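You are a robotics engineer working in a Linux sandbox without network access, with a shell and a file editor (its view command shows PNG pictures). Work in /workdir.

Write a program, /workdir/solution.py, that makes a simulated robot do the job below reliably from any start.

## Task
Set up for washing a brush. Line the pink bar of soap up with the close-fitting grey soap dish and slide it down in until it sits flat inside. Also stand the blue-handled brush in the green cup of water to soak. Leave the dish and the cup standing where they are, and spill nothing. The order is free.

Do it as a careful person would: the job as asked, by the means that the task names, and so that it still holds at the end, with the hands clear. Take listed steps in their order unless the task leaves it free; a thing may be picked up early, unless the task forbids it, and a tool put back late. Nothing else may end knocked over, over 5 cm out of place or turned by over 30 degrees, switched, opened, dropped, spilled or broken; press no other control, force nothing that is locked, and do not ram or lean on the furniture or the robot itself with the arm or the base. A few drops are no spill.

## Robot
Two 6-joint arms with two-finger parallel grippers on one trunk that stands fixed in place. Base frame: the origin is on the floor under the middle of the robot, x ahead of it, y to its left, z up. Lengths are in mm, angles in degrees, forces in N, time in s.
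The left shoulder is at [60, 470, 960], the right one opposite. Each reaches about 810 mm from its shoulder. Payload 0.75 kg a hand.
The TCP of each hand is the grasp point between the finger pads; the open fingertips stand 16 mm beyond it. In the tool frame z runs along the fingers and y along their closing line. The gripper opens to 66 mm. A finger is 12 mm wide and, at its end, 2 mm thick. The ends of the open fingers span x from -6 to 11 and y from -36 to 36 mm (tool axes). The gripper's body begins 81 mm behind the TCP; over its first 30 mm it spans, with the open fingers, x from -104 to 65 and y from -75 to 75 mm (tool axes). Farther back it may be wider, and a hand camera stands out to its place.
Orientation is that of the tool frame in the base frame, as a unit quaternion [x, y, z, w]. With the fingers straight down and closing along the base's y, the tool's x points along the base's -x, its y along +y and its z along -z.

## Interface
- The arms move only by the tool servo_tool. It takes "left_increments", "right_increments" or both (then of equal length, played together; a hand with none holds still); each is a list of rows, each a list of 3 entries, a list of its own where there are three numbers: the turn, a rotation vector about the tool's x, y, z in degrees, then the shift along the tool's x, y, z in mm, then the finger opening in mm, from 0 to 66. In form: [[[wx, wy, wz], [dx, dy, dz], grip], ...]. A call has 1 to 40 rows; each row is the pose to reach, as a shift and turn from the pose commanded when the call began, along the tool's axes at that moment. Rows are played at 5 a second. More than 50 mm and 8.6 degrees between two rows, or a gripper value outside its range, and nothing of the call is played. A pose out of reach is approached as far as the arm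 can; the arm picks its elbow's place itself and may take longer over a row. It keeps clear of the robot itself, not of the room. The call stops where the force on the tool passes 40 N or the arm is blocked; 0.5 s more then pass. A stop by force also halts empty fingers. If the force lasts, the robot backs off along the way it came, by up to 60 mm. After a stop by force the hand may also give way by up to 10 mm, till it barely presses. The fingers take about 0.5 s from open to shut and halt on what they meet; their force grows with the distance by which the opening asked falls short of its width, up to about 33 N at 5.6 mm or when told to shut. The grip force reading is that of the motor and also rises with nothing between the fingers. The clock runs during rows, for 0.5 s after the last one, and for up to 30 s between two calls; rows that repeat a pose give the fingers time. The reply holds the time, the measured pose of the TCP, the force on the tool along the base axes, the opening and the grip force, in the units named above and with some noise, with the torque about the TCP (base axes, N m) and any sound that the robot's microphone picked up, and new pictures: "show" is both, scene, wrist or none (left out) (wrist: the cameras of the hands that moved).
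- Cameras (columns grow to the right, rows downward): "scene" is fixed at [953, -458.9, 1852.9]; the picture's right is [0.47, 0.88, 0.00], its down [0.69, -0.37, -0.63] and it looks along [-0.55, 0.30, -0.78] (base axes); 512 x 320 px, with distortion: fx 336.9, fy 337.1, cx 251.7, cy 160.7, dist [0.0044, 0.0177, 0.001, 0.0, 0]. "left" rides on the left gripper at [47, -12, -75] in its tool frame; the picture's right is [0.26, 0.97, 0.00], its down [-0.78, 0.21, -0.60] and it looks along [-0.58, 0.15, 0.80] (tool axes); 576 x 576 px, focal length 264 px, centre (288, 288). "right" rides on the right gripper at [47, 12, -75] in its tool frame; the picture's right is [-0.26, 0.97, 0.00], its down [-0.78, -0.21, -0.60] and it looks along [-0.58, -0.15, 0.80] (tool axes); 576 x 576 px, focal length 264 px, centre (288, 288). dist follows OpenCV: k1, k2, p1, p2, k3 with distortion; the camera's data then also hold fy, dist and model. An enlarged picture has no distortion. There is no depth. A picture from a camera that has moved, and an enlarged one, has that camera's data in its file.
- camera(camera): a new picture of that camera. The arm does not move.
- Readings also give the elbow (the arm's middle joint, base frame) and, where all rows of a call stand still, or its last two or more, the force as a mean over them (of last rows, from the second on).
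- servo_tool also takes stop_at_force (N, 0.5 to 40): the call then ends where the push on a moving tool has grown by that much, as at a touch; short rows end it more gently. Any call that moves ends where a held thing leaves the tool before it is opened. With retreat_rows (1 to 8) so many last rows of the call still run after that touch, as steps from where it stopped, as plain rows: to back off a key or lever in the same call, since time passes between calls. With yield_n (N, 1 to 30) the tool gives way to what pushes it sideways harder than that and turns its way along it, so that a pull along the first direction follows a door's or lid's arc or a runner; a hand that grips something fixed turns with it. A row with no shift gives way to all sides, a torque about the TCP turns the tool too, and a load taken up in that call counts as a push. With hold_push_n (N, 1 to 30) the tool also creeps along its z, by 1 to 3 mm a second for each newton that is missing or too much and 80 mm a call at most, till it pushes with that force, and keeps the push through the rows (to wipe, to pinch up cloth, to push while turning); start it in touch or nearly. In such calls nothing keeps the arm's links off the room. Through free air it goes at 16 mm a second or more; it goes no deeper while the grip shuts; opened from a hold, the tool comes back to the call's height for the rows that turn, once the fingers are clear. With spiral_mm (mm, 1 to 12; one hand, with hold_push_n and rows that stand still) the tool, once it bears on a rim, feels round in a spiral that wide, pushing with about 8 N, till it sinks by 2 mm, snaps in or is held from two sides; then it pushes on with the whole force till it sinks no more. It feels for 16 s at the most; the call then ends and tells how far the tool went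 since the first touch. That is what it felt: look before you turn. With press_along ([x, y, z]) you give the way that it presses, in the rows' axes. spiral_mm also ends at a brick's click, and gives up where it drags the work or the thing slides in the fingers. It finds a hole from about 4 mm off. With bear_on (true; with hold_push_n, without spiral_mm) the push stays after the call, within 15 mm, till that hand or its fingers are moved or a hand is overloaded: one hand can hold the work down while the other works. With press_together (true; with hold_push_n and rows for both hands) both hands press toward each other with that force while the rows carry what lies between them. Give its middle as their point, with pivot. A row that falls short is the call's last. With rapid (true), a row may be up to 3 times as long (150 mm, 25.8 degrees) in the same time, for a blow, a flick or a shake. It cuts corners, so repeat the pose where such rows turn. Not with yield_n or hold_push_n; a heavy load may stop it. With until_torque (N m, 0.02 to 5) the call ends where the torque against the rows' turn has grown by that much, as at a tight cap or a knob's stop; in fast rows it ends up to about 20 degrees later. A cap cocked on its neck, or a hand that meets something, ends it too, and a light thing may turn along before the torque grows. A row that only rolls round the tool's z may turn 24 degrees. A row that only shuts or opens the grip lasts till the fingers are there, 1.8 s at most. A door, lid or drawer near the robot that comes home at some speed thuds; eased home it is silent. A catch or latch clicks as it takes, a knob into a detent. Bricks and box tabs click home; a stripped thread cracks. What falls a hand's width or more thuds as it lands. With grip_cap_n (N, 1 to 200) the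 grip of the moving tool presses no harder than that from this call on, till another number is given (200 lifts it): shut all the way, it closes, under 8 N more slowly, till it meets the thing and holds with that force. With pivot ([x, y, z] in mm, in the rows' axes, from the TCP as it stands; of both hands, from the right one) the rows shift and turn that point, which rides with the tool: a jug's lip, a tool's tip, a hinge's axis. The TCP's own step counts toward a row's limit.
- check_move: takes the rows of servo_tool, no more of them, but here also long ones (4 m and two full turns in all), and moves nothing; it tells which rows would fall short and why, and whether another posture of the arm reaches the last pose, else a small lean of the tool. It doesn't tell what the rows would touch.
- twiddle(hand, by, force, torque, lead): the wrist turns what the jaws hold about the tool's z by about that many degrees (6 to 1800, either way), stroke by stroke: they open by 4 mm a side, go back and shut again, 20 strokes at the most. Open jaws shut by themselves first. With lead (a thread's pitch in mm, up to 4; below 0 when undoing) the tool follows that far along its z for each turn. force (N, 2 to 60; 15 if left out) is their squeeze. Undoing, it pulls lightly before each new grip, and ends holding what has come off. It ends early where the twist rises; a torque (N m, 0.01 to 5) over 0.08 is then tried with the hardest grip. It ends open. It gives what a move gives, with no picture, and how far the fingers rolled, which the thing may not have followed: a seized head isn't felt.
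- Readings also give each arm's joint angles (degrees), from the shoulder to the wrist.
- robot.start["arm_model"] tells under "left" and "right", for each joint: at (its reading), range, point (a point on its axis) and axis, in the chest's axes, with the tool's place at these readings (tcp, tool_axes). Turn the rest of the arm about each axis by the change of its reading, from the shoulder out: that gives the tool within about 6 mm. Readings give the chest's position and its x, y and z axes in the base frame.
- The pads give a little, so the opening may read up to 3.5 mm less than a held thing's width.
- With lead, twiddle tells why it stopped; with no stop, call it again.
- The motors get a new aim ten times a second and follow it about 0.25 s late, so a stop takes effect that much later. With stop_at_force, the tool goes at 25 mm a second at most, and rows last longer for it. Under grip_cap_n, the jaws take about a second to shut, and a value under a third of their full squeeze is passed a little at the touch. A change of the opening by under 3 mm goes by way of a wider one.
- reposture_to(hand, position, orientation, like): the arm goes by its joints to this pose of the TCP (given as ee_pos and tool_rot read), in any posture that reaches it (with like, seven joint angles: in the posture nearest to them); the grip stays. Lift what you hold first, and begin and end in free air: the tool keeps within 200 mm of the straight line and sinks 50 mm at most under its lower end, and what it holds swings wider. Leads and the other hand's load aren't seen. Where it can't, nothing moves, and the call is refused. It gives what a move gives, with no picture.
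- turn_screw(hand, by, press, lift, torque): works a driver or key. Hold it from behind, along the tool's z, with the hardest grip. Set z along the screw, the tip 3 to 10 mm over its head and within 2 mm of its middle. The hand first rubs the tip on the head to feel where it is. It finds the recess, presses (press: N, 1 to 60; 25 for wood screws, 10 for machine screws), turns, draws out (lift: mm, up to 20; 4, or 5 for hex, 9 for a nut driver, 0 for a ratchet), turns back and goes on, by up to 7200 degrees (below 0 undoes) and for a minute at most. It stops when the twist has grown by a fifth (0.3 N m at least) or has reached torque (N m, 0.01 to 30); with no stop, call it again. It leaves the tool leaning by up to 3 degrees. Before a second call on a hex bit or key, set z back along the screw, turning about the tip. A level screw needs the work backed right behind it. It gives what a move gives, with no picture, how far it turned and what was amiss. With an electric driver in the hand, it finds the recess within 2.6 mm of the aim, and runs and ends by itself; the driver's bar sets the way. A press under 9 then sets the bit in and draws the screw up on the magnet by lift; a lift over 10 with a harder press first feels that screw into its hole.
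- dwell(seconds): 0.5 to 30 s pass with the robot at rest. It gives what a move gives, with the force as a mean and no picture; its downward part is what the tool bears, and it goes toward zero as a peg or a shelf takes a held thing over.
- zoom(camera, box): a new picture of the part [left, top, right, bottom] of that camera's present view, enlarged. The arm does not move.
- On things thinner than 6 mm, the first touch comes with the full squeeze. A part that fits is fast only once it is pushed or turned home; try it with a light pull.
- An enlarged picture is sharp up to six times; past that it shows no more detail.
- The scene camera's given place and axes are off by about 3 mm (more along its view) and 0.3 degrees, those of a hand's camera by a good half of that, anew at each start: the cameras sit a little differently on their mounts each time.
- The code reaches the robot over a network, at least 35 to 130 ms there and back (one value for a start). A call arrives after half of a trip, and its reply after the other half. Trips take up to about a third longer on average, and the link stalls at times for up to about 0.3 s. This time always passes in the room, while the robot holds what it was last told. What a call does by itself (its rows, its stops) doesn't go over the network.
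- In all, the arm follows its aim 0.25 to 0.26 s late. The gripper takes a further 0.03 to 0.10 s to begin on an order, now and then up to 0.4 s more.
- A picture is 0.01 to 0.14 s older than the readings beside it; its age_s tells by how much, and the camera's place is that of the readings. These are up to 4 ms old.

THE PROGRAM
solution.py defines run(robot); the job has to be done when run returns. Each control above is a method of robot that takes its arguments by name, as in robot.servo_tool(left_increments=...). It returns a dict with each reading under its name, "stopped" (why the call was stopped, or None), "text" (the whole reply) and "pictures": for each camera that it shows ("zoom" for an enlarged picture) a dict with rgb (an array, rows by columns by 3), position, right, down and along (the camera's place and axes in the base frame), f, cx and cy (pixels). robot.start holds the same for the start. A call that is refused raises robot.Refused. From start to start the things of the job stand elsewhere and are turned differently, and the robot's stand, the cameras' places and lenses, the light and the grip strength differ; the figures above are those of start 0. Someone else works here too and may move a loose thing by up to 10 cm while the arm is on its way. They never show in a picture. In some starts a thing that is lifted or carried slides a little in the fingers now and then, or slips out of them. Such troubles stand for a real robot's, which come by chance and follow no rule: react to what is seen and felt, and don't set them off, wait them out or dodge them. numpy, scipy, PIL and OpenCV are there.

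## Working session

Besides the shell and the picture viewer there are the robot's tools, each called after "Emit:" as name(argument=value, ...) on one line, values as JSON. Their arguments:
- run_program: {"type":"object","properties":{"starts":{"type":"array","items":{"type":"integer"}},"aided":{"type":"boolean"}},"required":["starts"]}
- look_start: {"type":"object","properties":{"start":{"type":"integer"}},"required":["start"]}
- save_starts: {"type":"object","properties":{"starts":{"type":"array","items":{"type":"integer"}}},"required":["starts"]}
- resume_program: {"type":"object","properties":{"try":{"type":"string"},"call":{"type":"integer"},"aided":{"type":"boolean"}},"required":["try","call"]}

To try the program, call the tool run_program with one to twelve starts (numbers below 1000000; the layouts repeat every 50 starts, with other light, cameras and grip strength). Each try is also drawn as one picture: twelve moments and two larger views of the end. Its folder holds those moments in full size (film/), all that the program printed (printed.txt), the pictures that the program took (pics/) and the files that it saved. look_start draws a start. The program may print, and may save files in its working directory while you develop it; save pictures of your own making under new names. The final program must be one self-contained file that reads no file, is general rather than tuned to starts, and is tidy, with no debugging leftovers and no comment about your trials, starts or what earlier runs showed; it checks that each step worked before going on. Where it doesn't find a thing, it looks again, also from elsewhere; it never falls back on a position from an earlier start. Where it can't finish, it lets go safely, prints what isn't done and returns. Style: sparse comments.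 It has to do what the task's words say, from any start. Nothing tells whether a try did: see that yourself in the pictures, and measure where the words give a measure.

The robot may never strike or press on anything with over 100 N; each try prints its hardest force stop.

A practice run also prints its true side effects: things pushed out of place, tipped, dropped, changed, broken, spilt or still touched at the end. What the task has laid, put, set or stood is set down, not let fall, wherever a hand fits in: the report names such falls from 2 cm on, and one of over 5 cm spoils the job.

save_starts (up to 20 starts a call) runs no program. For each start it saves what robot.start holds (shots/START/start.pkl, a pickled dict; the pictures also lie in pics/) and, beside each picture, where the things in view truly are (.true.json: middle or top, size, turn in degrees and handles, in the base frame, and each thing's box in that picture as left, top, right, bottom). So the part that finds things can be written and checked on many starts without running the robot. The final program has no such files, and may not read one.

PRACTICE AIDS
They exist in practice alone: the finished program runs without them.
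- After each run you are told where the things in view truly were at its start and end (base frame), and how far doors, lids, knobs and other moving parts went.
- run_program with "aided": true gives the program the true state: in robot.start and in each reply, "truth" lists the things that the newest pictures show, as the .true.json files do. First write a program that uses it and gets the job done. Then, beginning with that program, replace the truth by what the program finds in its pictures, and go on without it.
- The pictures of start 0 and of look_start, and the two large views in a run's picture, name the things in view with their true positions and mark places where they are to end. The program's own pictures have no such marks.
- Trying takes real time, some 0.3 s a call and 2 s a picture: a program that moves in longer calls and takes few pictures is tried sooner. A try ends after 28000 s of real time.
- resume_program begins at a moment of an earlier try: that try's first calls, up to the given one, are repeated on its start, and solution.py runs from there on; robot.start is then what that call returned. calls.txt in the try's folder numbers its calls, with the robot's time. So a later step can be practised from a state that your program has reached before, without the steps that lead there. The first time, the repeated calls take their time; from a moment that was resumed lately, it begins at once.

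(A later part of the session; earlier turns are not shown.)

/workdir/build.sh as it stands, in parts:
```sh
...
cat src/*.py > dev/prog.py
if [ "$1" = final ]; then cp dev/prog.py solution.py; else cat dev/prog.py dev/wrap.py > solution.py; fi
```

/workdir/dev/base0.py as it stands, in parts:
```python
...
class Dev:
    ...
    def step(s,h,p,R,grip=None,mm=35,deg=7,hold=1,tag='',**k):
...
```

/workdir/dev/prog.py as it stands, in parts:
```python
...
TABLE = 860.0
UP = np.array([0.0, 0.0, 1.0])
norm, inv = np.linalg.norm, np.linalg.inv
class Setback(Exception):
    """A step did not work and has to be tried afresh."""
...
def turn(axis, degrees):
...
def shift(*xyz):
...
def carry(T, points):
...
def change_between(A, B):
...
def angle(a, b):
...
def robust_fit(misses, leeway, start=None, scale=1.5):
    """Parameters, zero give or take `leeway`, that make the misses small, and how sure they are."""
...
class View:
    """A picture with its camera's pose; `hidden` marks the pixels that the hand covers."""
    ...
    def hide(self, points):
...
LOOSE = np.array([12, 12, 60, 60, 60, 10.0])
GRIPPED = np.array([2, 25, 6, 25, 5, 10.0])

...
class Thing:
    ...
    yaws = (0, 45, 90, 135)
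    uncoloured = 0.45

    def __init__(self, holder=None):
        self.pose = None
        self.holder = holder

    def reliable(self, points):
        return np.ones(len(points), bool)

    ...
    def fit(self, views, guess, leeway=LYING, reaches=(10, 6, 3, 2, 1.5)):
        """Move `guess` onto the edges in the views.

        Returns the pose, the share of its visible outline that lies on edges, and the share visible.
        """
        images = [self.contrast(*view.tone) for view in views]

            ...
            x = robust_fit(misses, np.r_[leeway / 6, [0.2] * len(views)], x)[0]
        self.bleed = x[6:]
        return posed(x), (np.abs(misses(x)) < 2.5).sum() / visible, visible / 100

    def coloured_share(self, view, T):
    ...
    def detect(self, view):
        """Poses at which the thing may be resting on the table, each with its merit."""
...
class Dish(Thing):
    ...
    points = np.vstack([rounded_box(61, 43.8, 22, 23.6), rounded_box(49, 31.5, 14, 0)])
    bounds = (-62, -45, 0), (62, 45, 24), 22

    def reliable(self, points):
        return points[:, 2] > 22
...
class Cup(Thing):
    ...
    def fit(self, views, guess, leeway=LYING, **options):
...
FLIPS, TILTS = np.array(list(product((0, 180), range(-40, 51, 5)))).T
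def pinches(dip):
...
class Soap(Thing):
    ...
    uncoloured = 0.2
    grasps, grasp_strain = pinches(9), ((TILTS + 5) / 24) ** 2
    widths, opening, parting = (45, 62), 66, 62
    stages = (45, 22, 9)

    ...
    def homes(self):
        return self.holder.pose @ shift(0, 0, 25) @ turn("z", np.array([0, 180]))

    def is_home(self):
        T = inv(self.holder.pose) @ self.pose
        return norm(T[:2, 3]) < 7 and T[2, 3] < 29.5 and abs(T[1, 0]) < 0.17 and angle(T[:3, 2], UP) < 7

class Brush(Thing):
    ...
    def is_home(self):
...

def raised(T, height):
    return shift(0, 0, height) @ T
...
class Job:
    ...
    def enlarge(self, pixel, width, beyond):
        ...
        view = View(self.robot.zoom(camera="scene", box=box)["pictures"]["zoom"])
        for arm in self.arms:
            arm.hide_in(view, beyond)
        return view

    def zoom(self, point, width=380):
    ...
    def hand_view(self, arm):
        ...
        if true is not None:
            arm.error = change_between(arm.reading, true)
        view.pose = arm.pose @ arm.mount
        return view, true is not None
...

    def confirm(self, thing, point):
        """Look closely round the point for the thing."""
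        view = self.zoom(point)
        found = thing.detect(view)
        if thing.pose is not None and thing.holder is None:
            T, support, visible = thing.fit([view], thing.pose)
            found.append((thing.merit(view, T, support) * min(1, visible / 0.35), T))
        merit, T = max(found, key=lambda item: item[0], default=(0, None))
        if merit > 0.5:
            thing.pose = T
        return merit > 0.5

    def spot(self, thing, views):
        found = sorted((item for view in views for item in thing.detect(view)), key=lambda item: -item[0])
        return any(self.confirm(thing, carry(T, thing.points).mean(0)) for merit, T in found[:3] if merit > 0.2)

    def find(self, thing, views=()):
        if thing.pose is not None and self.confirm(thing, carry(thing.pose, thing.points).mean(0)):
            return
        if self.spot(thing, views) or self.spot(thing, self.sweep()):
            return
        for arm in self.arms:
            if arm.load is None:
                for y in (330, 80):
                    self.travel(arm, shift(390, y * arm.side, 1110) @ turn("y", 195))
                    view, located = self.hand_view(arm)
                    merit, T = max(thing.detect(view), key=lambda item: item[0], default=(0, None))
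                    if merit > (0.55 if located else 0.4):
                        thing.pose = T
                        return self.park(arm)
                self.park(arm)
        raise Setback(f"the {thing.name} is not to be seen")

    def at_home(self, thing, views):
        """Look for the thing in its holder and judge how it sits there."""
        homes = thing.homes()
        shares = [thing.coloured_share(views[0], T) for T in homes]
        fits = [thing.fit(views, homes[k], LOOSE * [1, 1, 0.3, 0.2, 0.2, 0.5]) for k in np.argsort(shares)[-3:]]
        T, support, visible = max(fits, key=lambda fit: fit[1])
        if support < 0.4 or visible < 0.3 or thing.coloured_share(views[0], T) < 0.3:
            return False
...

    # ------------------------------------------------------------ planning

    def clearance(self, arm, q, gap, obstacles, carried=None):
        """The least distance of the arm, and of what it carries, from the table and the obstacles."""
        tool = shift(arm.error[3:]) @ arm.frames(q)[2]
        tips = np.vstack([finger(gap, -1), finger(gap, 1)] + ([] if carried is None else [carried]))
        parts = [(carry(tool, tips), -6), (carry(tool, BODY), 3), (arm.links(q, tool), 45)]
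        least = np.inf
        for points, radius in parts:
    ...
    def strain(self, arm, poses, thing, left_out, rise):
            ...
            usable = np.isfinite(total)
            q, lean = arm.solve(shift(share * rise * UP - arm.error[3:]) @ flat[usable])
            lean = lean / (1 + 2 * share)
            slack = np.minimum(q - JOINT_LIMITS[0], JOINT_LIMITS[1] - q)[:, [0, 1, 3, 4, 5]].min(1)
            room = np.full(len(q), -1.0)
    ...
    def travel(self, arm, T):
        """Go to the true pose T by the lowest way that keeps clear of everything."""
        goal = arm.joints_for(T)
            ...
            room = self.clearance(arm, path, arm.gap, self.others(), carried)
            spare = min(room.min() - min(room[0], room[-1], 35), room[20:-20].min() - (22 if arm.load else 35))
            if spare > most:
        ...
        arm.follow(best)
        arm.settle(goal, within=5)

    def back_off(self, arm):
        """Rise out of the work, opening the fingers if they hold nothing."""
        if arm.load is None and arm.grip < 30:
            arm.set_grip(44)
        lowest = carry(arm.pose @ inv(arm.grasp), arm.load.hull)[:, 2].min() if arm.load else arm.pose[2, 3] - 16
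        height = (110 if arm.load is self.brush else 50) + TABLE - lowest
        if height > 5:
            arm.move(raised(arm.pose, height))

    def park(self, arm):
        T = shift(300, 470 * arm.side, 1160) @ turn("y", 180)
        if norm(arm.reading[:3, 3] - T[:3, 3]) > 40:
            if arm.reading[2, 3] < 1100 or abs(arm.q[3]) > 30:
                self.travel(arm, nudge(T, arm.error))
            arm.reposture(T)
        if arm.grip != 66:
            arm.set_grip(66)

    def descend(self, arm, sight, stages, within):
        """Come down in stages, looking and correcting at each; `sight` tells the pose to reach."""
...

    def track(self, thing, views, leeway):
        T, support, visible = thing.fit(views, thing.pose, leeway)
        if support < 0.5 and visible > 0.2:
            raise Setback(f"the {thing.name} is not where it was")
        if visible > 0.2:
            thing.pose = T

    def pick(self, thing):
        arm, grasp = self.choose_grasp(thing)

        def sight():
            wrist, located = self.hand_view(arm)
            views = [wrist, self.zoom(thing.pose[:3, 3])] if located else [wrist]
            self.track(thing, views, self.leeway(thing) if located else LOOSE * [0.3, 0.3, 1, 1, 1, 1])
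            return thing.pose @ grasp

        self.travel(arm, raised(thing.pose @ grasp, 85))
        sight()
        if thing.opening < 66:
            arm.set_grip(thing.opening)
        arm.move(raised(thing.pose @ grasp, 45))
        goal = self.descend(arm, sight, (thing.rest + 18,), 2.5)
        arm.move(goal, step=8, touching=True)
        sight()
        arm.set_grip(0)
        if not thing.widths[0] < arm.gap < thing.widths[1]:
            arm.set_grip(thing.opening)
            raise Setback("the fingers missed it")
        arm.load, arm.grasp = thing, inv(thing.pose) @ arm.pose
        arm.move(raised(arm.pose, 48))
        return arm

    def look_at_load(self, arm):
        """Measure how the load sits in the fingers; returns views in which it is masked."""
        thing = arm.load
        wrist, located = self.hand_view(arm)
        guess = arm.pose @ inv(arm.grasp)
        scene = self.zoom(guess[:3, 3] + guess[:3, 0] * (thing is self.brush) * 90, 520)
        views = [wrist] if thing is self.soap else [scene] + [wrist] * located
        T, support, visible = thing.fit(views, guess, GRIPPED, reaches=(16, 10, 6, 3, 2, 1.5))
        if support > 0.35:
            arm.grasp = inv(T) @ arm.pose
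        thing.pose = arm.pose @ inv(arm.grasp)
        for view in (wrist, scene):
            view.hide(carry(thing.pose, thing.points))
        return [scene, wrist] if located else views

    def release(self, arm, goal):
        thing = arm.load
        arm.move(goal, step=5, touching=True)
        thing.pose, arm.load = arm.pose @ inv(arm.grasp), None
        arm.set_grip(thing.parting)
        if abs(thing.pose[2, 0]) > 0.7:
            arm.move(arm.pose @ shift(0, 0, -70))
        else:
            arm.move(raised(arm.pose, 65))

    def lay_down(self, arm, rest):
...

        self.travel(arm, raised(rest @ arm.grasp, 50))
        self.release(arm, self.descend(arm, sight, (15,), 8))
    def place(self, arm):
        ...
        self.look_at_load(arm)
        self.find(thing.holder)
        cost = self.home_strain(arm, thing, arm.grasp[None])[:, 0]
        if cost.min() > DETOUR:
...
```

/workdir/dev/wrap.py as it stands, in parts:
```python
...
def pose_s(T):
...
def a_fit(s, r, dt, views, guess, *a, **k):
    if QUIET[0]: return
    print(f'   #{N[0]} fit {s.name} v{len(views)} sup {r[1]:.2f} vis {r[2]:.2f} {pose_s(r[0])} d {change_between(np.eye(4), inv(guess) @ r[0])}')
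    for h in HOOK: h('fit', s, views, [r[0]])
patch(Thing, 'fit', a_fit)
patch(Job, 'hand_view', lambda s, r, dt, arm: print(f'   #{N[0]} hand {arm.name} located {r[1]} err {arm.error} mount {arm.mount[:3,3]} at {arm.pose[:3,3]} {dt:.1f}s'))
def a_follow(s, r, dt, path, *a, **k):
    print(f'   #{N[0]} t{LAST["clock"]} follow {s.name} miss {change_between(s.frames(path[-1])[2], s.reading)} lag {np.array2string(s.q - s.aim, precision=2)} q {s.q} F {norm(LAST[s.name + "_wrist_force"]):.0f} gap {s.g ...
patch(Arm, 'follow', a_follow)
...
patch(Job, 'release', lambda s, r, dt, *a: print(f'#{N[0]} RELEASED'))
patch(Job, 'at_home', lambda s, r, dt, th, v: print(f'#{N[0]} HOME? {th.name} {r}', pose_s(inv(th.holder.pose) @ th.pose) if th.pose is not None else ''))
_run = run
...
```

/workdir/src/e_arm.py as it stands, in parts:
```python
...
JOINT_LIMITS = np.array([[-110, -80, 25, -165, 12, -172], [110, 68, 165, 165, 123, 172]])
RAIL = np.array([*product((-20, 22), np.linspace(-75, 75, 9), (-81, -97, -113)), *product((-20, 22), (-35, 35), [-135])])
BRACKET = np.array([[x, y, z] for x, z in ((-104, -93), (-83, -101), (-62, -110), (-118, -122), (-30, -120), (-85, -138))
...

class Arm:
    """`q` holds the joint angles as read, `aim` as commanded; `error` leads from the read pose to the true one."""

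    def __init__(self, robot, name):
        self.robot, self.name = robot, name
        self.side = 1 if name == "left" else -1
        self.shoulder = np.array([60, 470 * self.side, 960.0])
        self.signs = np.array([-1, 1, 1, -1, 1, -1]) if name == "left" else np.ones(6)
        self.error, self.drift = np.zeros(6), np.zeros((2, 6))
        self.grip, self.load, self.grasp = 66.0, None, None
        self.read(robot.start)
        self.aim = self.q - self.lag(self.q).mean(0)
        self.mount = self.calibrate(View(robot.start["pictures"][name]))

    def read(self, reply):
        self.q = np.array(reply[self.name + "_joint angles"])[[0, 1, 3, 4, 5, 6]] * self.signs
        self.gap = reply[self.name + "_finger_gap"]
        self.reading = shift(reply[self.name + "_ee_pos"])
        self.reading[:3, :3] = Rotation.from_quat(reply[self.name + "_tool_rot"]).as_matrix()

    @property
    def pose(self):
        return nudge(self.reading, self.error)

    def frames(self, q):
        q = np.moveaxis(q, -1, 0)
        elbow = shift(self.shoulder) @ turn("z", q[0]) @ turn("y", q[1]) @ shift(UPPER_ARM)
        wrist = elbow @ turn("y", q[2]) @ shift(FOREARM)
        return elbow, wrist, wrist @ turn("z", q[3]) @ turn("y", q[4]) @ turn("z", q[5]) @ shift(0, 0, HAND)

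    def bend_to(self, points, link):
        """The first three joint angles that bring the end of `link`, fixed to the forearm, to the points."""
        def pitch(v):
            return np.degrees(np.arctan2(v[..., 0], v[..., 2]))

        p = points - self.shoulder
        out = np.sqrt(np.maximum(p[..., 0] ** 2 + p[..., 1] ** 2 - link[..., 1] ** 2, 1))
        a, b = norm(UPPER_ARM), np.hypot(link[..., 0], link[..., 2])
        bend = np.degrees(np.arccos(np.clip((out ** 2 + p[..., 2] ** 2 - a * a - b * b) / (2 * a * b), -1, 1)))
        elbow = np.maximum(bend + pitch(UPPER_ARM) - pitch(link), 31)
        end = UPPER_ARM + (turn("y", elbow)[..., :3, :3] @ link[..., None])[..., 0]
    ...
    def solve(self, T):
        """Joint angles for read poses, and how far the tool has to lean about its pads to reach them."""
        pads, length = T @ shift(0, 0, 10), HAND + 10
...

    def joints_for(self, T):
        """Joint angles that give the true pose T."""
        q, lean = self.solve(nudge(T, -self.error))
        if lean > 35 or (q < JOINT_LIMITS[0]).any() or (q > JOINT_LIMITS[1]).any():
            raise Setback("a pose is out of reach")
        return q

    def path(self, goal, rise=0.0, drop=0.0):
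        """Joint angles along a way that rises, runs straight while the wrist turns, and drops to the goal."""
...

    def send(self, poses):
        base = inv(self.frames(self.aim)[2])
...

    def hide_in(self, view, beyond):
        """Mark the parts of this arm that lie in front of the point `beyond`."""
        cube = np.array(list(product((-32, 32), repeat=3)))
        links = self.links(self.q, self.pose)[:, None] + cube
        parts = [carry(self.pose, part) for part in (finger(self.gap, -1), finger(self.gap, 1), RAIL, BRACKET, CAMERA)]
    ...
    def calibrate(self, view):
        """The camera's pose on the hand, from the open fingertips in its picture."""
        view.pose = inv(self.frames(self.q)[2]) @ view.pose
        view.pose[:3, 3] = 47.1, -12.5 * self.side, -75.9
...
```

```bash
cd /workdir; cp -r src dev/src_v1; python - <<'E'
s=open('src/e_arm.py').read()
def rep(a,b,new):
    global s
    i=s.index(a); j=s.index(b,i); s=s[:i]+new+s[j:]
rep("class Arm:","    def bend_to",'''class Arm:
    """`readings` and `aim` are joint angles as read and commanded; with `offsets` they become the true ones, `q`."""

    def __init__(self, robot, name):
        self.robot, self.name = robot, name
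        self.side = 1 if name == "left" else -1
        self.signs = np.array([-1, 1, 1, -1, 1, -1]) if name == "left" else np.ones(6)
        self.offsets, self.displacement, self.drift = np.zeros(6), np.zeros(3), np.zeros((2, 6))
        self.grip, self.load, self.grasp = 66.0, None, None
        self.read(robot.start)
        self.aim = self.readings - self.lag(self.q).mean(0)
        self.mount = self.calibrate(View(robot.start["pictures"][name]))

    def read(self, reply):
        self.readings = np.array(reply[self.name + "_joint angles"])[[0, 1, 3, 4, 5, 6]] * self.signs
        self.gap = reply[self.name + "_finger_gap"]

    @property
    def q(self):
        return self.readings + self.offsets

    @property
    def shoulder(self):
        return self.displacement + [60, 470 * self.side, 960]

    @property
    def pose(self):
        return self.frames(self.q)[2]

    def frames(self, q):
        q = np.moveaxis(q, -1, 0)
        elbow = shift(self.shoulder) @ turn("z", q[0]) @ turn("y", q[1]) @ shift(UPPER_ARM)
        wrist = elbow @ turn("y", q[2]) @ shift(FOREARM)
        return elbow, wrist, wrist @ turn("z", q[3]) @ turn("y", q[4]) @ turn("z", q[5]) @ shift(0, 0, HAND)

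    def adjust_to(self, true):
        """Explain the tool's true pose by offsets of the joints and of the shoulder's place in the map."""
        def misses(x):
            return 20 * change_between(shift(x[6:]) @ self.frames(self.q + x[:6])[2], true)

        x = robust_fit(misses, np.array([0.6, 0.6, 0.8, 2, 2, 2, 5, 5, 2]), scale=1e3)[0]
        self.offsets, self.displacement = self.offsets + x[:6], self.displacement + x[6:]

    def slack(self, q):
        """How far each joint is from its limits."""
        return np.minimum(q - self.offsets - JOINT_LIMITS[0], JOINT_LIMITS[1] + self.offsets - q)

''')
s=s.replace('"""Joint angles for read poses, and','"""Joint angles for tool poses, and')
rep("    def joints_for","    def path",'''    def joints_for(self, T):
        q, lean = self.solve(T)
        if lean > 35 or self.slack(q).min() < 0:
            raise Setback("a pose is out of reach")
        return q

''')
rep("    def send(self","    def hide_in",'''    def send(self, aims):
        base = inv(self.frames(self.aim)[2])
        steps = [change_between(np.eye(4), base @ T) for T in self.frames(aims)[2]]
        rows = [[step[:3].tolist(), step[3:].tolist(), float(self.grip)] for step in steps]
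        self.command(self.robot.servo_tool, aims[-1], **{self.name + "_increments": rows}, show="none")

    def command(self, control, aim, **arguments):
        try:
            reply = control(**arguments)
        except self.robot.Refused as refusal:
            raise Setback(f"a move was refused ({refusal})")
        self.read(reply)
        self.aim = aim
        if reply["stopped"]:
            self.drift[:] = 0
            self.aim = self.readings - self.lag(self.q).mean(0)
        if self.load and self.gap < self.load.widths[0]:
            self.load = None
            raise Setback("it slipped out")
        if reply["stopped"]:
            raise Setback(f"the arm stopped ({reply['stopped']})")

    def follow(self, path, step=25.0):
        """Run along joint angles, leading each joint by its lag."""
        aims, at, way = [self.aim], self.q, np.zeros(6, int)
        for q in path:
            moving = np.abs(q - at) > 0.06
            way = np.where(moving, q > at, way)
            at = np.where(moving, q, at)
            aims.append(np.where(moving, q - self.offsets - self.lag(q)[way, range(6)], aims[-1]))
        aims, moved = np.array(aims), at != self.q
        poses = self.frames(aims)[2]
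        strides = np.array([change_between(A, B) for A, B in zip(poses, poses[1:])])
        run = np.r_[0, np.cumsum(np.maximum(norm(strides[:, :3], axis=1) / 6.5, norm(strides[:, 3:], axis=1) / step))]
        marks = np.linspace(0, run[-1], int(run[-1]) + 2)
        last = marks[-1] - marks[-2]
        marks = np.r_[marks[1:-1], run[-1] - last * np.array([0.4, 0.1, 0, 0])]
        rows = np.column_stack([np.interp(marks, run, column) for column in aims.T])
        for part in np.array_split(rows, len(rows) // 25 + 1):
            self.send(part)
        surprise = self.readings - self.aim - self.lag(self.q)[way, range(6)]
        self.drift[way, range(6)] += 0.7 * np.clip(surprise, -0.8, 0.8) * moved

    def settle(self, goal, within, tries):
        for _ in range(tries):
            miss = change_between(self.pose, self.frames(goal)[2])
            if max(norm(miss[:3]), norm(miss[3:])) < within:
                break
            self.follow(self.path(goal))

    def move(self, T, step=12.0, tries=2):
        """Go straight to the pose T nearby."""
        goal = self.joints_for(T)
        if np.abs(goal - self.q).max() > 60:
            raise Setback("the wrist would have to flip")
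        self.follow(self.path(goal), step)
        self.settle(goal, 1.6, tries)

    def set_grip(self, grip):
        self.grip = grip
        self.send(np.tile(self.aim, (5, 1)))

    def reposture(self, aim):
        """Go by the joints, after which the aim is known exactly."""
        T = self.frames(aim)[2]
        self.drift[:] = 0
        self.command(self.robot.reposture_to, aim, hand=self.name, position=(T[:3, 3] - self.displacement).tolist(),
                     orientation=Rotation.from_matrix(T[:3, :3]).as_quat().tolist(),
                     like=np.insert(aim * self.signs, 2, 0).tolist())

    def links(self, q):
        """Points on the axis of the wrist and the forearm."""
        elbow, wrist, tool = self.frames(q)
        forearm = np.linspace(wrist[..., :3, 3], elbow[..., :3, 3], 6, axis=-2)
        return np.concatenate([carry(tool, np.array([[0, 0, -160.0]])), forearm], -2)

''')
s=s.replace("self.links(self.q, self.pose)[:, None]","self.links(self.q)[:, None]")
s=s.replace("view.pose = inv(self.frames(self.q)[2]) @ view.pose","view.pose = inv(self.pose) @ view.pose")
s=s.replace("RAIL = np.array","PARKED = np.array([0, -19.8, 90.7, 0, 109.1, 0])\nRAIL = np.array")
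open('src/e_arm.py','w').write(s)

s=open('src/c_things.py').read()
s=s.replace("GRIPPED = np.array([2, 25, 6, 25, 5, 10.0])","GRIPPED = np.array([0, 25, 6, 25, 5, 10.0])")
s=s.replace("        self.bleed = x[6:]\n","")
s=s.replace("pinches(9), ((TILTS + 5)","pinches(12), ((TILTS + 5)")
s=s.replace("widths, opening, parting = (45, 62), 66, 62\n    stages = (45, 22, 9)","widths, opening, parting = (45, 62), 66, 61\n    stages = (33, 20, 9)")
s=s.replace("shift(0, 0, 25) @ turn","shift(0, 0, 24) @ turn")
s=s.replace("T[2, 3] < 29.5 and abs(T[1, 0]) < 0.17 and angle(T[:3, 2], UP) < 7","T[2, 3] < 29 and abs(T[1, 0]) < 0.14 and angle(T[:3, 2], UP) < 9")
s=s.replace('''        self.holder = holder
''','''        self.holder = holder
        self.tries = 0
''')
s=s.replace('''        Returns the pose, the share of its visible outline that lies on edges, and the share visible.
''','''        Each view's edges may bleed outward a little. Returns the pose, the share of its visible
        outline that lies on edges, and the share visible.
''')
open('src/c_things.py','w').write(s)

s=open('src/f_job.py').read()
s=s.replace("            arm.error = change_between(arm.reading, true)\n","            arm.adjust_to(true)\n")
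s=s.replace('''        for arm in self.arms:
            arm.hide_in(view, beyond)
        return view
''','''        for arm in self.arms:
            arm.hide_in(view, beyond)
        return view
''')
rep("    def confirm(self","    # ------------------------------------------------------------ planning",'''    def confirm(self, thing, point):
        """Look closely round the point for the thing."""
        view = self.zoom(point)
        for arm in self.arms:
            if arm.load:
                view.hide(carry(arm.pose @ inv(arm.grasp), arm.load.hull))
        found = thing.detect(view)
        if thing.pose is not None and thing.holder is None:
            T, support, visible = thing.fit([view], thing.pose)
            found.append((thing.merit(view, T, support) * min(1, visible / 0.35), T))
        merit, T = max(found, key=lambda item: item[0], default=(0, None))
        if merit > 0.6:
            thing.pose = T
        return merit > 0.6

    def spot(self, thing, views):
        found = sorted((item for view in views for item in thing.detect(view)), key=lambda item: -item[0])
        return any(self.confirm(thing, carry(T, thing.points).mean(0)) for merit, T in found[:3] if merit > 0.2)

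    def search(self, thing):
        """Look for the thing with the cameras of the free hands."""
        for arm in self.arms:
            if arm.load is None:
                for y in (330, 80):
                    self.travel(arm, shift(390, y * arm.side, 1110) @ turn("y", 195))
                    view, located = self.hand_view(arm)
                    merit, T = max(thing.detect(view), key=lambda item: item[0], default=(0, None))
                    if merit > (0.6 if located else 0.45):
                        thing.pose = T
                        self.park(arm)
                        return True
                self.park(arm)
        return False

    def find(self, thing, views=()):
        found = (thing.pose is not None and self.confirm(thing, carry(thing.pose, thing.points).mean(0))
                 or self.spot(thing, views) or self.spot(thing, self.sweep()) or self.search(thing))
        if not found:
            thing.pose = None
        return found

    def find_in_holder(self, thing, views):
        homes = thing.homes()
        shares = [thing.coloured_share(views[0], T) for T in homes]
        fits = [thing.fit(views, homes[k], LOOSE * [1, 1, 0.3, 0.3, 0.3, 1]) for k in np.argsort(shares)[-3:]]
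        T, support, visible = max(fits, key=lambda fit: fit[1])
        found = support > 0.5 and visible > 0.3 and thing.coloured_share(views[0], T) > 0.3
        if found:
            thing.pose = T
        return found

''')
rep("    def clearance(self","        least = np.inf",'''    def clearance(self, arm, q, gap, obstacles, carried=None):
        """The least distance of the arm, and of what it carries, from the table and the obstacles."""
        tool = arm.frames(q)[2]
        tips = np.vstack([finger(gap, -1), finger(gap, 1)] + ([] if carried is None else [carried]))
        parts = [(carry(tool, tips), -6), (carry(tool, BODY), 3), (arm.links(q), 45)]
''')
s=s.replace("q, lean = arm.solve(shift(share * rise * UP - arm.error[3:]) @ flat[usable])","q, lean = arm.solve(raised(flat[usable], share * rise))")
s=s.replace("slack = np.minimum(q - JOINT_LIMITS[0], JOINT_LIMITS[1] - q)[:, [0, 1, 3, 4, 5]].min(1)","slack = arm.slack(q)[:, [0, 1, 3, 4, 5]].min(1)")
s=s.replace('"""Go to the true pose T by','"""Go to the pose T by').replace("(22 if arm.load else 35)","(20 if arm.load else 35)")
s=s.replace("arm.settle(goal, within=5)","arm.settle(goal, 5, 2)")
rep("    def back_off(self","    def descend",'''    def back_off(self, arm):
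        """Rise out of the work, opening the fingers if they hold nothing."""
        if arm.load is None and arm.grip == 0:
            arm.set_grip(66)
        lowest = carry(arm.pose @ inv(arm.grasp), arm.load.hull)[:, 2].min() if arm.load else arm.pose[2, 3] - 16
        height = (115 if arm.load is self.brush else 42) + TABLE - lowest
        if height > 5:
            arm.move(raised(arm.pose, height), tries=0)

    def park(self, arm):
        if np.abs(arm.readings - PARKED).max() > 5:
            if arm.pose[2, 3] < 1100 or abs(arm.q[3]) > 30:
                self.travel(arm, arm.frames(PARKED)[2])
            arm.reposture(PARKED)
        if arm.grip != 66:
            arm.set_grip(66)

''')
rep("    def track(self","    def look_at_load",'''    def track(self, thing, views, leeway):
        for reaches in ((10, 6, 3, 2, 1.5), (28, 20, 12, 6, 3, 2, 1.5)):
            T, support, visible = thing.fit(views, thing.pose, leeway, reaches=reaches)
            if visible < 0.2:
                return
            if support > thing.firm:
                thing.pose = T
                return
        raise Setback(f"the {thing.name} is not where it was")

    def pick(self, thing):
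        arm, grasp = self.choose_grasp(thing)

        def sight():
            wrist, located = self.hand_view(arm)
            views = [wrist, self.zoom(thing.pose[:3, 3])] if located else [wrist]
            self.track(thing, views, self.leeway(thing) if located else LOOSE * [0.3, 0.3, 1, 1, 1, 1])
            return thing.pose @ grasp

        self.travel(arm, raised(thing.pose @ grasp, 85))
        if thing.opening < 66:
            arm.set_grip(thing.opening)
        goal = self.descend(arm, sight, (thing.rest + 18,), 2.5)
        arm.move(goal, step=8, tries=1)
        miss = change_between(arm.pose, sight())[3:]
        if norm(miss) > 8:
            raise Setback("the fingers did not get round it")
        arm.set_grip(0)
        if not thing.widths[0] < arm.gap < thing.widths[1]:
            raise Setback("the fingers missed it")
        arm.load, arm.grasp = thing, inv(thing.pose) @ arm.pose
        arm.move(raised(arm.pose, TABLE + thing.rest + 42 - min(thing.pose[2, 3], TABLE + 40)), tries=0)
        return arm

''')
s=s.replace("arm.move(goal, step=5, touching=True)","arm.move(goal, step=5, tries=1)")
s=s.replace("arm.move(arm.pose @ shift(0, 0, -70))","arm.move(arm.pose @ shift(0, 0, -70), tries=0)").replace("arm.move(raised(arm.pose, 65))","arm.move(raised(arm.pose, 65), tries=0)")
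s=s.replace("raised(rest @ arm.grasp, 50)","raised(rest @ arm.grasp, 42)")
s=s.replace('''        self.find(thing.holder)
        cost''','''        if not self.find(thing.holder):
            raise Setback(f"the {thing.holder.name} is not to be seen")
        cost''')
i=s.index("        wrist, located = self.hand_view(arm)\n        self.at_home")
s=s[:i]+'''        wrist, located = self.hand_view(arm)
        self.find_in_holder(thing, [self.zoom(thing.pose[:3, 3])] + [wrist] * located)

    def attempt(self, thing):
        if thing.pose is None or thing.holder.pose is None:
            thing.tries += 3
            raise Setback(f"it or the {thing.holder.name} is not to be seen")
        arm = self.pick(thing)
        for _ in range(2):
            try:
                return self.place(arm)
            except Setback as setback:
                if arm.load is None:
                    raise
                print(f"Coming in afresh with the {thing.name}: {setback}.")
                self.back_off(arm)
        self.place(arm)

    def clear(self, arm):
        """Lay down what the hand holds and take the hand out of the way."""
        for _ in range(4):
            try:
                self.back_off(arm)
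                if arm.load:
                    self.lay_down(arm, self.choose_rest(arm, arm.load, onward=False)[0])
                return self.park(arm)
            except Setback as setback:
                print(f"The {arm.name} hand is not clear yet: {setback}.")

    def survey(self):
        """Find everything; returns the things that are not home yet."""
        views = [] if self.map.weight.any() else self.sweep()
        left = []
        for thing in (self.soap, self.brush):
            if not (self.find(thing.holder, views)
                    and self.find_in_holder(thing, [self.zoom(thing.homes()[:, :3, 3].mean(0))])):
                self.find(thing, views)
                left.append(thing)
            elif not thing.is_home():
                left.append(thing)
        return left

    def work(self):
        while True:
            for arm in self.arms:
                self.clear(arm)
            left = self.survey()
            thing = min(left, key=lambda thing: thing.tries // 4, default=None)
            if thing is None or thing.tries >= TRIES or any(arm.load for arm in self.arms):
                return left
            thing.tries += 1
            try:
                self.attempt(thing)
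            except Setback as setback:
                print(f"Setback with the {thing.name}: {setback}.")


def run(robot):
    left = Job(robot).work()
    for thing in left:
        print(f"Not done: the {thing.name} is not in the {thing.holder.name}.")
    if not left:
        print("Done: the soap lies in the dish and the brush stands in the cup.")
'''
s=s.replace('''def raised(T, height):''','''DETOUR = 6.0  # the strain that justifies laying a thing down to grip it anew
TRIES = 12


def raised(T, height):''')
open('src/f_job.py','w').write(s)
s=open('src/c_things.py').read()
s=s.replace("    uncoloured = 0.45\n","    uncoloured, firm = 0.45, 0.65\n")
s=s.replace("    bounds = (-62, -45, 0), (62, 45, 24), 22\n","    bounds = (-62, -45, 0), (62, 45, 24), 22\n    firm = 0.45\n")
open('src/c_things.py','w').write(s)

s=open('dev/wrap.py').read()
s=s.replace("err {arm.error} mount {arm.mount[:3,3]}","off {arm.offsets} {arm.displacement}").replace("s.frames(path[-1])[2], s.reading)","s.frames(path[-1])[2], s.pose)").replace("s.q - s.aim","s.readings - s.aim")
s=s.replace("""patch(Job, 'at_home', lambda s, r, dt, th, v: print(f'#{N[0]} HOME? {th.name} {r}', pose_s(inv(th.holder.pose) @ th.pose) if th.pose is not None else ''))""",
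"""patch(Job, 'find_in_holder', lambda s, r, dt, th, v: r and print(f'#{N[0]} HOME? {th.name} {th.is_home()}', pose_s(inv(th.holder.pose) @ th.pose)))""")
s=s.replace("    if QUIET[0]: return\n","    if QUIET[0] or (r[1] == 0 and len(a) and a[0][2] == 18): return\n")
open('dev/wrap.py','w').write(s)
E
./build.sh; grep -n "error\|reading\b" dev/prog.py; python dev/t4.py 1 2 11 21
```

```text
 1 | soap r F tilt -10 pick  0.0 lean  0 home  1.4 lean  1 [36. 10. 88. 92.] 0.0s | brush l   tilt  10 pick  0.0 lean  0 home  0.0 lean  0 [118.  81.  46.  71.] 0.1s
 2 | soap r   tilt  15 pick  0.0 lean  0 home  0.1 lean  0 [53.  1. 67. -2.] 0.0s | brush l   tilt -15 pick  2.1 lean  2 home  0.7 lean  0 [ 98. 106.  66.  49.] 0.1s
11 | soap it cannot be reached | brush l   tilt -15 pick  2.1 lean  3 home  0.7 lean  0 [  89. -127.   44.  -42.] 0.1s
21 | soap r F tilt -35 pick  0.0 lean  0 home  5.8 lean  7 [ 36. -36.  76. -93.] 4.6s | brush l   tilt  10 pick  0.0 lean  0 home  0.0 lean  0 [ 74.  65.  35. 101.] 0.1s
```

Emit:
run_program(starts=[1,2,3,5,6,7,9,12])

```text
start 1: the program ran to its end; ended at 266 s after 262 calls; force stops 0; side effects: none; picture: runs/010_start1/film.png
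truly, at the start (base frame, mm): brush soap middle [563.0, -288.0, 875.0], turned -6.0 degrees; soap dish top [538.0, -132.0, 870.0], turned -61.0 degrees; blue flat brush middle [400.0, -2.0, 866.0], turned -70.0 degrees; mixing cup middle [472.0, 303.0, 910.0], turned -165.0 degrees; blue flat brush bristles middle [437.0, -100.0, 864.0], turned to 0.4 degrees (shut 0.0, open 55.0); soap dish middle [538.0, -132.0, 872.0], turned -61.0 degrees
truly, at the end (base frame, mm): brush soap middle [540.0, -131.0, 884.0], turned 118.0 degrees; soap dish top [538.0, -132.0, 870.0], turned -61.0 degrees; blue flat brush middle [461.0, 272.0, 972.0], turned 70.0 degrees; mixing cup middle [472.0, 303.0, 910.0], turned -165.0 degrees
truly, parts that move: blue flat brush bristles turns from 0 (shut) to 55 (open) degrees: 0.4 at the start, 0 to 0.4 on the way, 0.3 at the end; mist bottle button slides from 0 (shut) to 6 (open) mm: -0 at the start, -0 to -0 on the way, -0 at the end; wide flat brush bristles turns from 0 (shut) to 55 (open) degrees: 0.6 at the start, 0.6 to 0.6 on the way, 0.6 at the end
Setback with the soap: the soap is not where it was.
Coming in afresh with the soap: the dish is not to be seen.
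Coming in afresh with the soap: the dish is not to be seen.
Setback with the soap: the dish is not to be seen.
Setback with the soap: it slipped out.
Setback with the soap: it slipped out.
Done: the soap lies in the dish and the brush stands in the cup.
cpu 32 calls 262

start 2: the program ran to its end; ended at 140 s after 115 calls; force stops 0; side effects: none; picture: runs/010_start2/film.png
truly, at the start (base frame, mm): brush soap middle [457.0, -263.0, 875.0], turned 29.0 degrees; soap dish top [529.0, -86.0, 870.0], turned -139.0 degrees; blue flat brush middle [487.0, 33.0, 866.0], turned -168.0 degrees; mixing cup middle [520.0, 174.0, 910.0], turned -138.0 degrees; blue flat brush bristles middle [384.0, 11.0, 864.0], turned to 0.4 degrees (shut 0.0, open 55.0); soap dish middle [529.0, -86.0, 872.0], turned -139.0 degrees
truly, at the end (base frame, mm): brush soap middle [528.0, -84.0, 884.0], turned 39.0 degrees; soap dish top [529.0, -86.0, 870.0], turned -139.0 degrees; blue flat brush middle [513.0, 142.0, 972.0], turned 79.0 degrees; mixing cup middle [520.0, 174.0, 910.0], turned -138.0 degrees
truly, parts that move: blue flat brush bristles turns from 0 (shut) to 55 (open) degrees: 0.4 at the start, -10.8 to 0.5 on the way, 0.5 at the end; wide flat brush bristles turns from 0 (shut) to 55 (open) degrees: 0.6 at the start, 0.6 to 0.6 on the way, 0.6 at the end
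Setback with the soap: the soap is not where it was.
Done: the soap lies in the dish and the brush stands in the cup.
cpu 13 calls 115

start 3: the program ran to its end; ended at 351 s after 328 calls; force stops 0; side effects: none; picture: runs/010_start3/film.png
truly, at the start (base frame, mm): brush soap middle [437.0, -225.0, 875.0], turned -174.0 degrees; soap dish top [522.0, -4.0, 870.0], turned -97.0 degrees; blue flat brush middle [432.0, 129.0, 866.0], turned 22.0 degrees; mixing cup middle [438.0, 237.0, 910.0], turned -14.0 degrees; blue flat brush bristles middle [529.0, 169.0, 864.0], turned to 0.4 degrees (shut 0.0, open 55.0); soap dish middle [522.0, -4.0, 872.0], turned -97.0 degrees
truly, at the end (base frame, mm): brush soap middle [521.0, -5.0, 884.0], turned 82.0 degrees; soap dish top [522.0, -4.0, 870.0], turned -97.0 degrees; blue flat brush middle [408.0, 250.0, 972.0], turned -22.0 degrees; mixing cup middle [438.0, 237.0, 910.0], turned -14.0 degrees
truly, parts that move: blue flat brush bristles turns from 0 (shut) to 55 (open) degrees: 0.4 at the start, -19.1 to 0.5 on the way, 0.3 at the end; wide flat brush bristles turns from 0 (shut) to 55 (open) degrees: 0.6 at the start, 0.6 to 0.6 on the way, 0.6 at the end
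s.
Setback with the brush: it cannot be reached.
Setback with the brush: it cannot be reached.
Setback with the brush: the brush is not where it was.
Setback with the brush: it cannot be reached.
Setback with the brush: the brush is not where it was.
Setback with the brush: it cannot be reached.
Setback with the brush: the brush is not where it was.
Setback with the brush: the brush is not where it was.
Setback with the brush: the brush is not where it was.
Not done: the brush is not in the cup.
cpu 51 calls 328

start 5: the program ran to its end; ended at 158 s after 123 calls; force stops 0; side effects: none; picture: runs/010_start5/film.png
truly, at the start (base frame, mm): brush soap middle [422.0, -210.0, 875.0], turned 1.0 degrees; soap dish top [456.0, -32.0, 870.0], turned -124.0 degrees; blue flat brush middle [432.0, 232.0, 866.0], turned -126.0 degrees; mixing cup middle [557.0, 167.0, 910.0], turned -104.0 degrees; blue flat brush bristles middle [371.0, 147.0, 864.0], turned to 0.4 degrees (shut 0.0, open 55.0); soap dish middle [456.0, -32.0, 872.0], turned -124.0 degrees
truly, at the end (base frame, mm): brush soap middle [452.0, -31.0, 884.0], turned 57.0 degrees; soap dish top [456.0, -32.0, 870.0], turned -124.0 degrees; blue flat brush middle [572.0, 138.0, 973.0], turned 116.0 degrees; mixing cup middle [557.0, 167.0, 910.0], turned -104.0 degrees
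truly, parts that move: blue flat brush bristles turns from 0 (shut) to 55 (open) degrees: 0.4 at the start, 0 to 0.4 on the way, 0.4 at the end; wide flat brush bristles turns from 0 (shut) to 55 (open) degrees: 0.6 at the start, 0.6 to 0.6 on the way, 0.6 at the end
Setback with the brush: it slipped out.
Done: the soap lies in the dish and the brush stands in the cup.
cpu 15 calls 123

start 6: the program ran to its end; ended at 181 s after 157 calls; force stops 0; side effects: none; picture: runs/010_start6/film.png
truly, at the start (base frame, mm): brush soap middle [402.0, -241.0, 875.0], turned 137.0 degrees; soap dish top [542.0, -8.0, 870.0], turned -161.0 degrees; blue flat brush middle [391.0, 263.0, 866.0], turned -105.0 degrees; mixing cup middle [516.0, 301.0, 910.0], turned 5.0 degrees; blue flat brush bristles middle [363.0, 162.0, 864.0], turned to 0.4 degrees (shut 0.0, open 55.0); soap dish middle [542.0, -8.0, 872.0], turned -161.0 degrees
truly, at the end (base frame, mm): brush soap middle [543.0, -7.0, 884.0], turned 18.0 degrees; soap dish top [542.0, -8.0, 870.0], turned -161.0 degrees; blue flat brush middle [512.0, 281.0, 947.0], turned -97.0 degrees; mixing cup middle [516.0, 301.0, 910.0], turned 5.0 degrees; blue flat brush bristles middle [506.0, 232.0, 1040.0], turned to 0.2 degrees (shut 0.0, open 55.0)
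truly, parts that move: blue flat brush bristles turns from 0 (shut) to 55 (open) degrees: 0.4 at the start, 0.1 to 0.4 on the way, 0.2 at the end; wide flat brush bristles turns from 0 (shut) to 55 (open) degrees: 0.6 at the start, 0.6 to 0.6 on the way, 0.6 at the end
Setback with the soap: it slipped out.
Setback with the brush: the brush is not where it was.
Setback with the brush: the brush is not where it was.
Done: the soap lies in the dish and the brush stands in the cup.
cpu 18 calls 157

start 7: the program ran to its end; ended at 261 s after 232 calls; force stops 0; side effects: none; picture: runs/010_start7/film.png
truly, at the start (base frame, mm): brush soap middle [510.0, -222.0, 875.0], turned 87.0 degrees; soap dish top [461.0, -47.0, 870.0], turned 148.0 degrees; blue flat brush middle [388.0, 292.0, 866.0], turned -76.0 degrees; mixing cup middle [531.0, 249.0, 910.0], turned 53.0 degrees; blue flat brush bristles middle [413.0, 190.0, 864.0], turned to 0.4 degrees (shut 0.0, open 55.0); soap dish middle [461.0, -47.0, 872.0], turned 148.0 degrees; wide flat brush middle [620.0, -448.0, 866.0], turned 83.0 degrees
truly, at the end (base frame, mm): brush soap middle [459.0, -45.0, 884.0], turned -35.0 degrees; soap dish top [461.0, -47.0, 870.0], turned 148.0 degrees; blue flat brush middle [536.0, 216.0, 973.0], turned 97.0 degrees; mixing cup middle [531.0, 249.0, 910.0], turned 53.0 degrees; wide flat brush middle [620.0, -448.0, 866.0], turned 83.0 degrees
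truly, parts that move: blue flat brush bristles turns from 0 (shut) to 55 (open) degrees: 0.4 at the start, -16.5 to 0.4 on the way, 0.3 at the end; wide flat brush bristles turns from 0 (shut) to 55 (open) degrees: 0.6 at the start, 0.6 to 0.6 on the way, 0.6 at the end; mist bottle button slides from 0 (shut) to 6 (open) mm: -0 at the start, -0 to -0 on the way, -0 at the end
 is not where it was.
Setback with the brush: the brush is not where it was.
Setback with the brush: the brush is not where it was.
Setback with the brush: the brush is not where it was.
Setback with the brush: the brush is not where it was.
Setback with the brush: the brush is not where it was.
Setback with the brush: the brush is not where it was.
Setback with the brush: the brush is not where it was.
Setback with the brush: the brush is not where it was.
Not done: the brush is not in the cup.
cpu 26 calls 232

start 9: the program ran to its end; ended at 180 s after 154 calls; force stops 0; side effects: none; picture: runs/010_start9/film.png
truly, at the start (base frame, mm): brush soap middle [457.0, -349.0, 875.0], turned 163.0 degrees; soap dish top [428.0, -146.0, 870.0], turned -169.0 degrees; blue flat brush middle [468.0, -13.0, 866.0], turned 163.0 degrees; mixing cup middle [507.0, 128.0, 910.0], turned -130.0 degrees; soap dish middle [428.0, -146.0, 872.0], turned -169.0 degrees; blue flat brush bristles middle [368.0, 18.0, 864.0], turned to 0.4 degrees (shut 0.0, open 55.0)
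truly, at the end (base frame, mm): brush soap middle [430.0, -145.0, 884.0], turned -171.0 degrees; soap dish top [428.0, -146.0, 870.0], turned -169.0 degrees; blue flat brush middle [540.0, 126.0, 972.0], turned 178.0 degrees; mixing cup middle [507.0, 128.0, 910.0], turned -130.0 degrees
truly, parts that move: blue flat brush bristles turns from 0 (shut) to 55 (open) degrees: 0.4 at the start, 0 to 0.4 on the way, 0.4 at the end; wide flat brush bristles turns from 0 (shut) to 55 (open) degrees: 0.6 at the start, 0.6 to 0.6 on the way, 0.6 at the end; mist bottle button slides from 0 (shut) to 6 (open) mm: -0 at the start, -0 to -0 on the way, -0 at the end
Setback with the soap: the soap is not where it was.
Setback with the soap: it slipped out.
Setback with the soap: it slipped out.
Done: the soap lies in the dish and the brush stands in the cup.
cpu 18 calls 154

start 12: the program ran to its end; ended at 129 s after 108 calls; force stops 0; side effects: none; picture: runs/010_start12/film.png
truly, at the start (base frame, mm): brush soap middle [458.0, -185.0, 875.0], turned -164.0 degrees; soap dish top [500.0, -70.0, 870.0], turned 0.0 degrees; blue flat brush middle [501.0, 59.0, 866.0], turned 147.0 degrees; mixing cup middle [542.0, 326.0, 910.0], turned -148.0 degrees; blue flat brush bristles middle [412.0, 115.0, 864.0], turned to 0.4 degrees (shut 0.0, open 55.0); soap dish middle [500.0, -70.0, 872.0], turned 0.0 degrees
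truly, at the end (base frame, mm): brush soap middle [499.0, -70.0, 884.0], turned 177.0 degrees; soap dish top [500.0, -70.0, 870.0], turned 0.0 degrees; blue flat brush middle [547.0, 294.0, 973.0], turned 99.0 degrees; mixing cup middle [542.0, 326.0, 910.0], turned -148.0 degrees; wide flat brush middle [620.0, -498.0, 866.0], turned 83.0 degrees
truly, parts that move: blue flat brush bristles turns from 0 (shut) to 55 (open) degrees: 0.4 at the start, -1.4 to 0.5 on the way, 0.5 at the end; wide flat brush bristles turns from 0 (shut) to 55 (open) degrees: 0.6 at the start, 0.6 to 0.6 on the way, 0.6 at the end
Done: the soap lies in the dish and the brush stands in the cup.
cpu 12 calls 108
```

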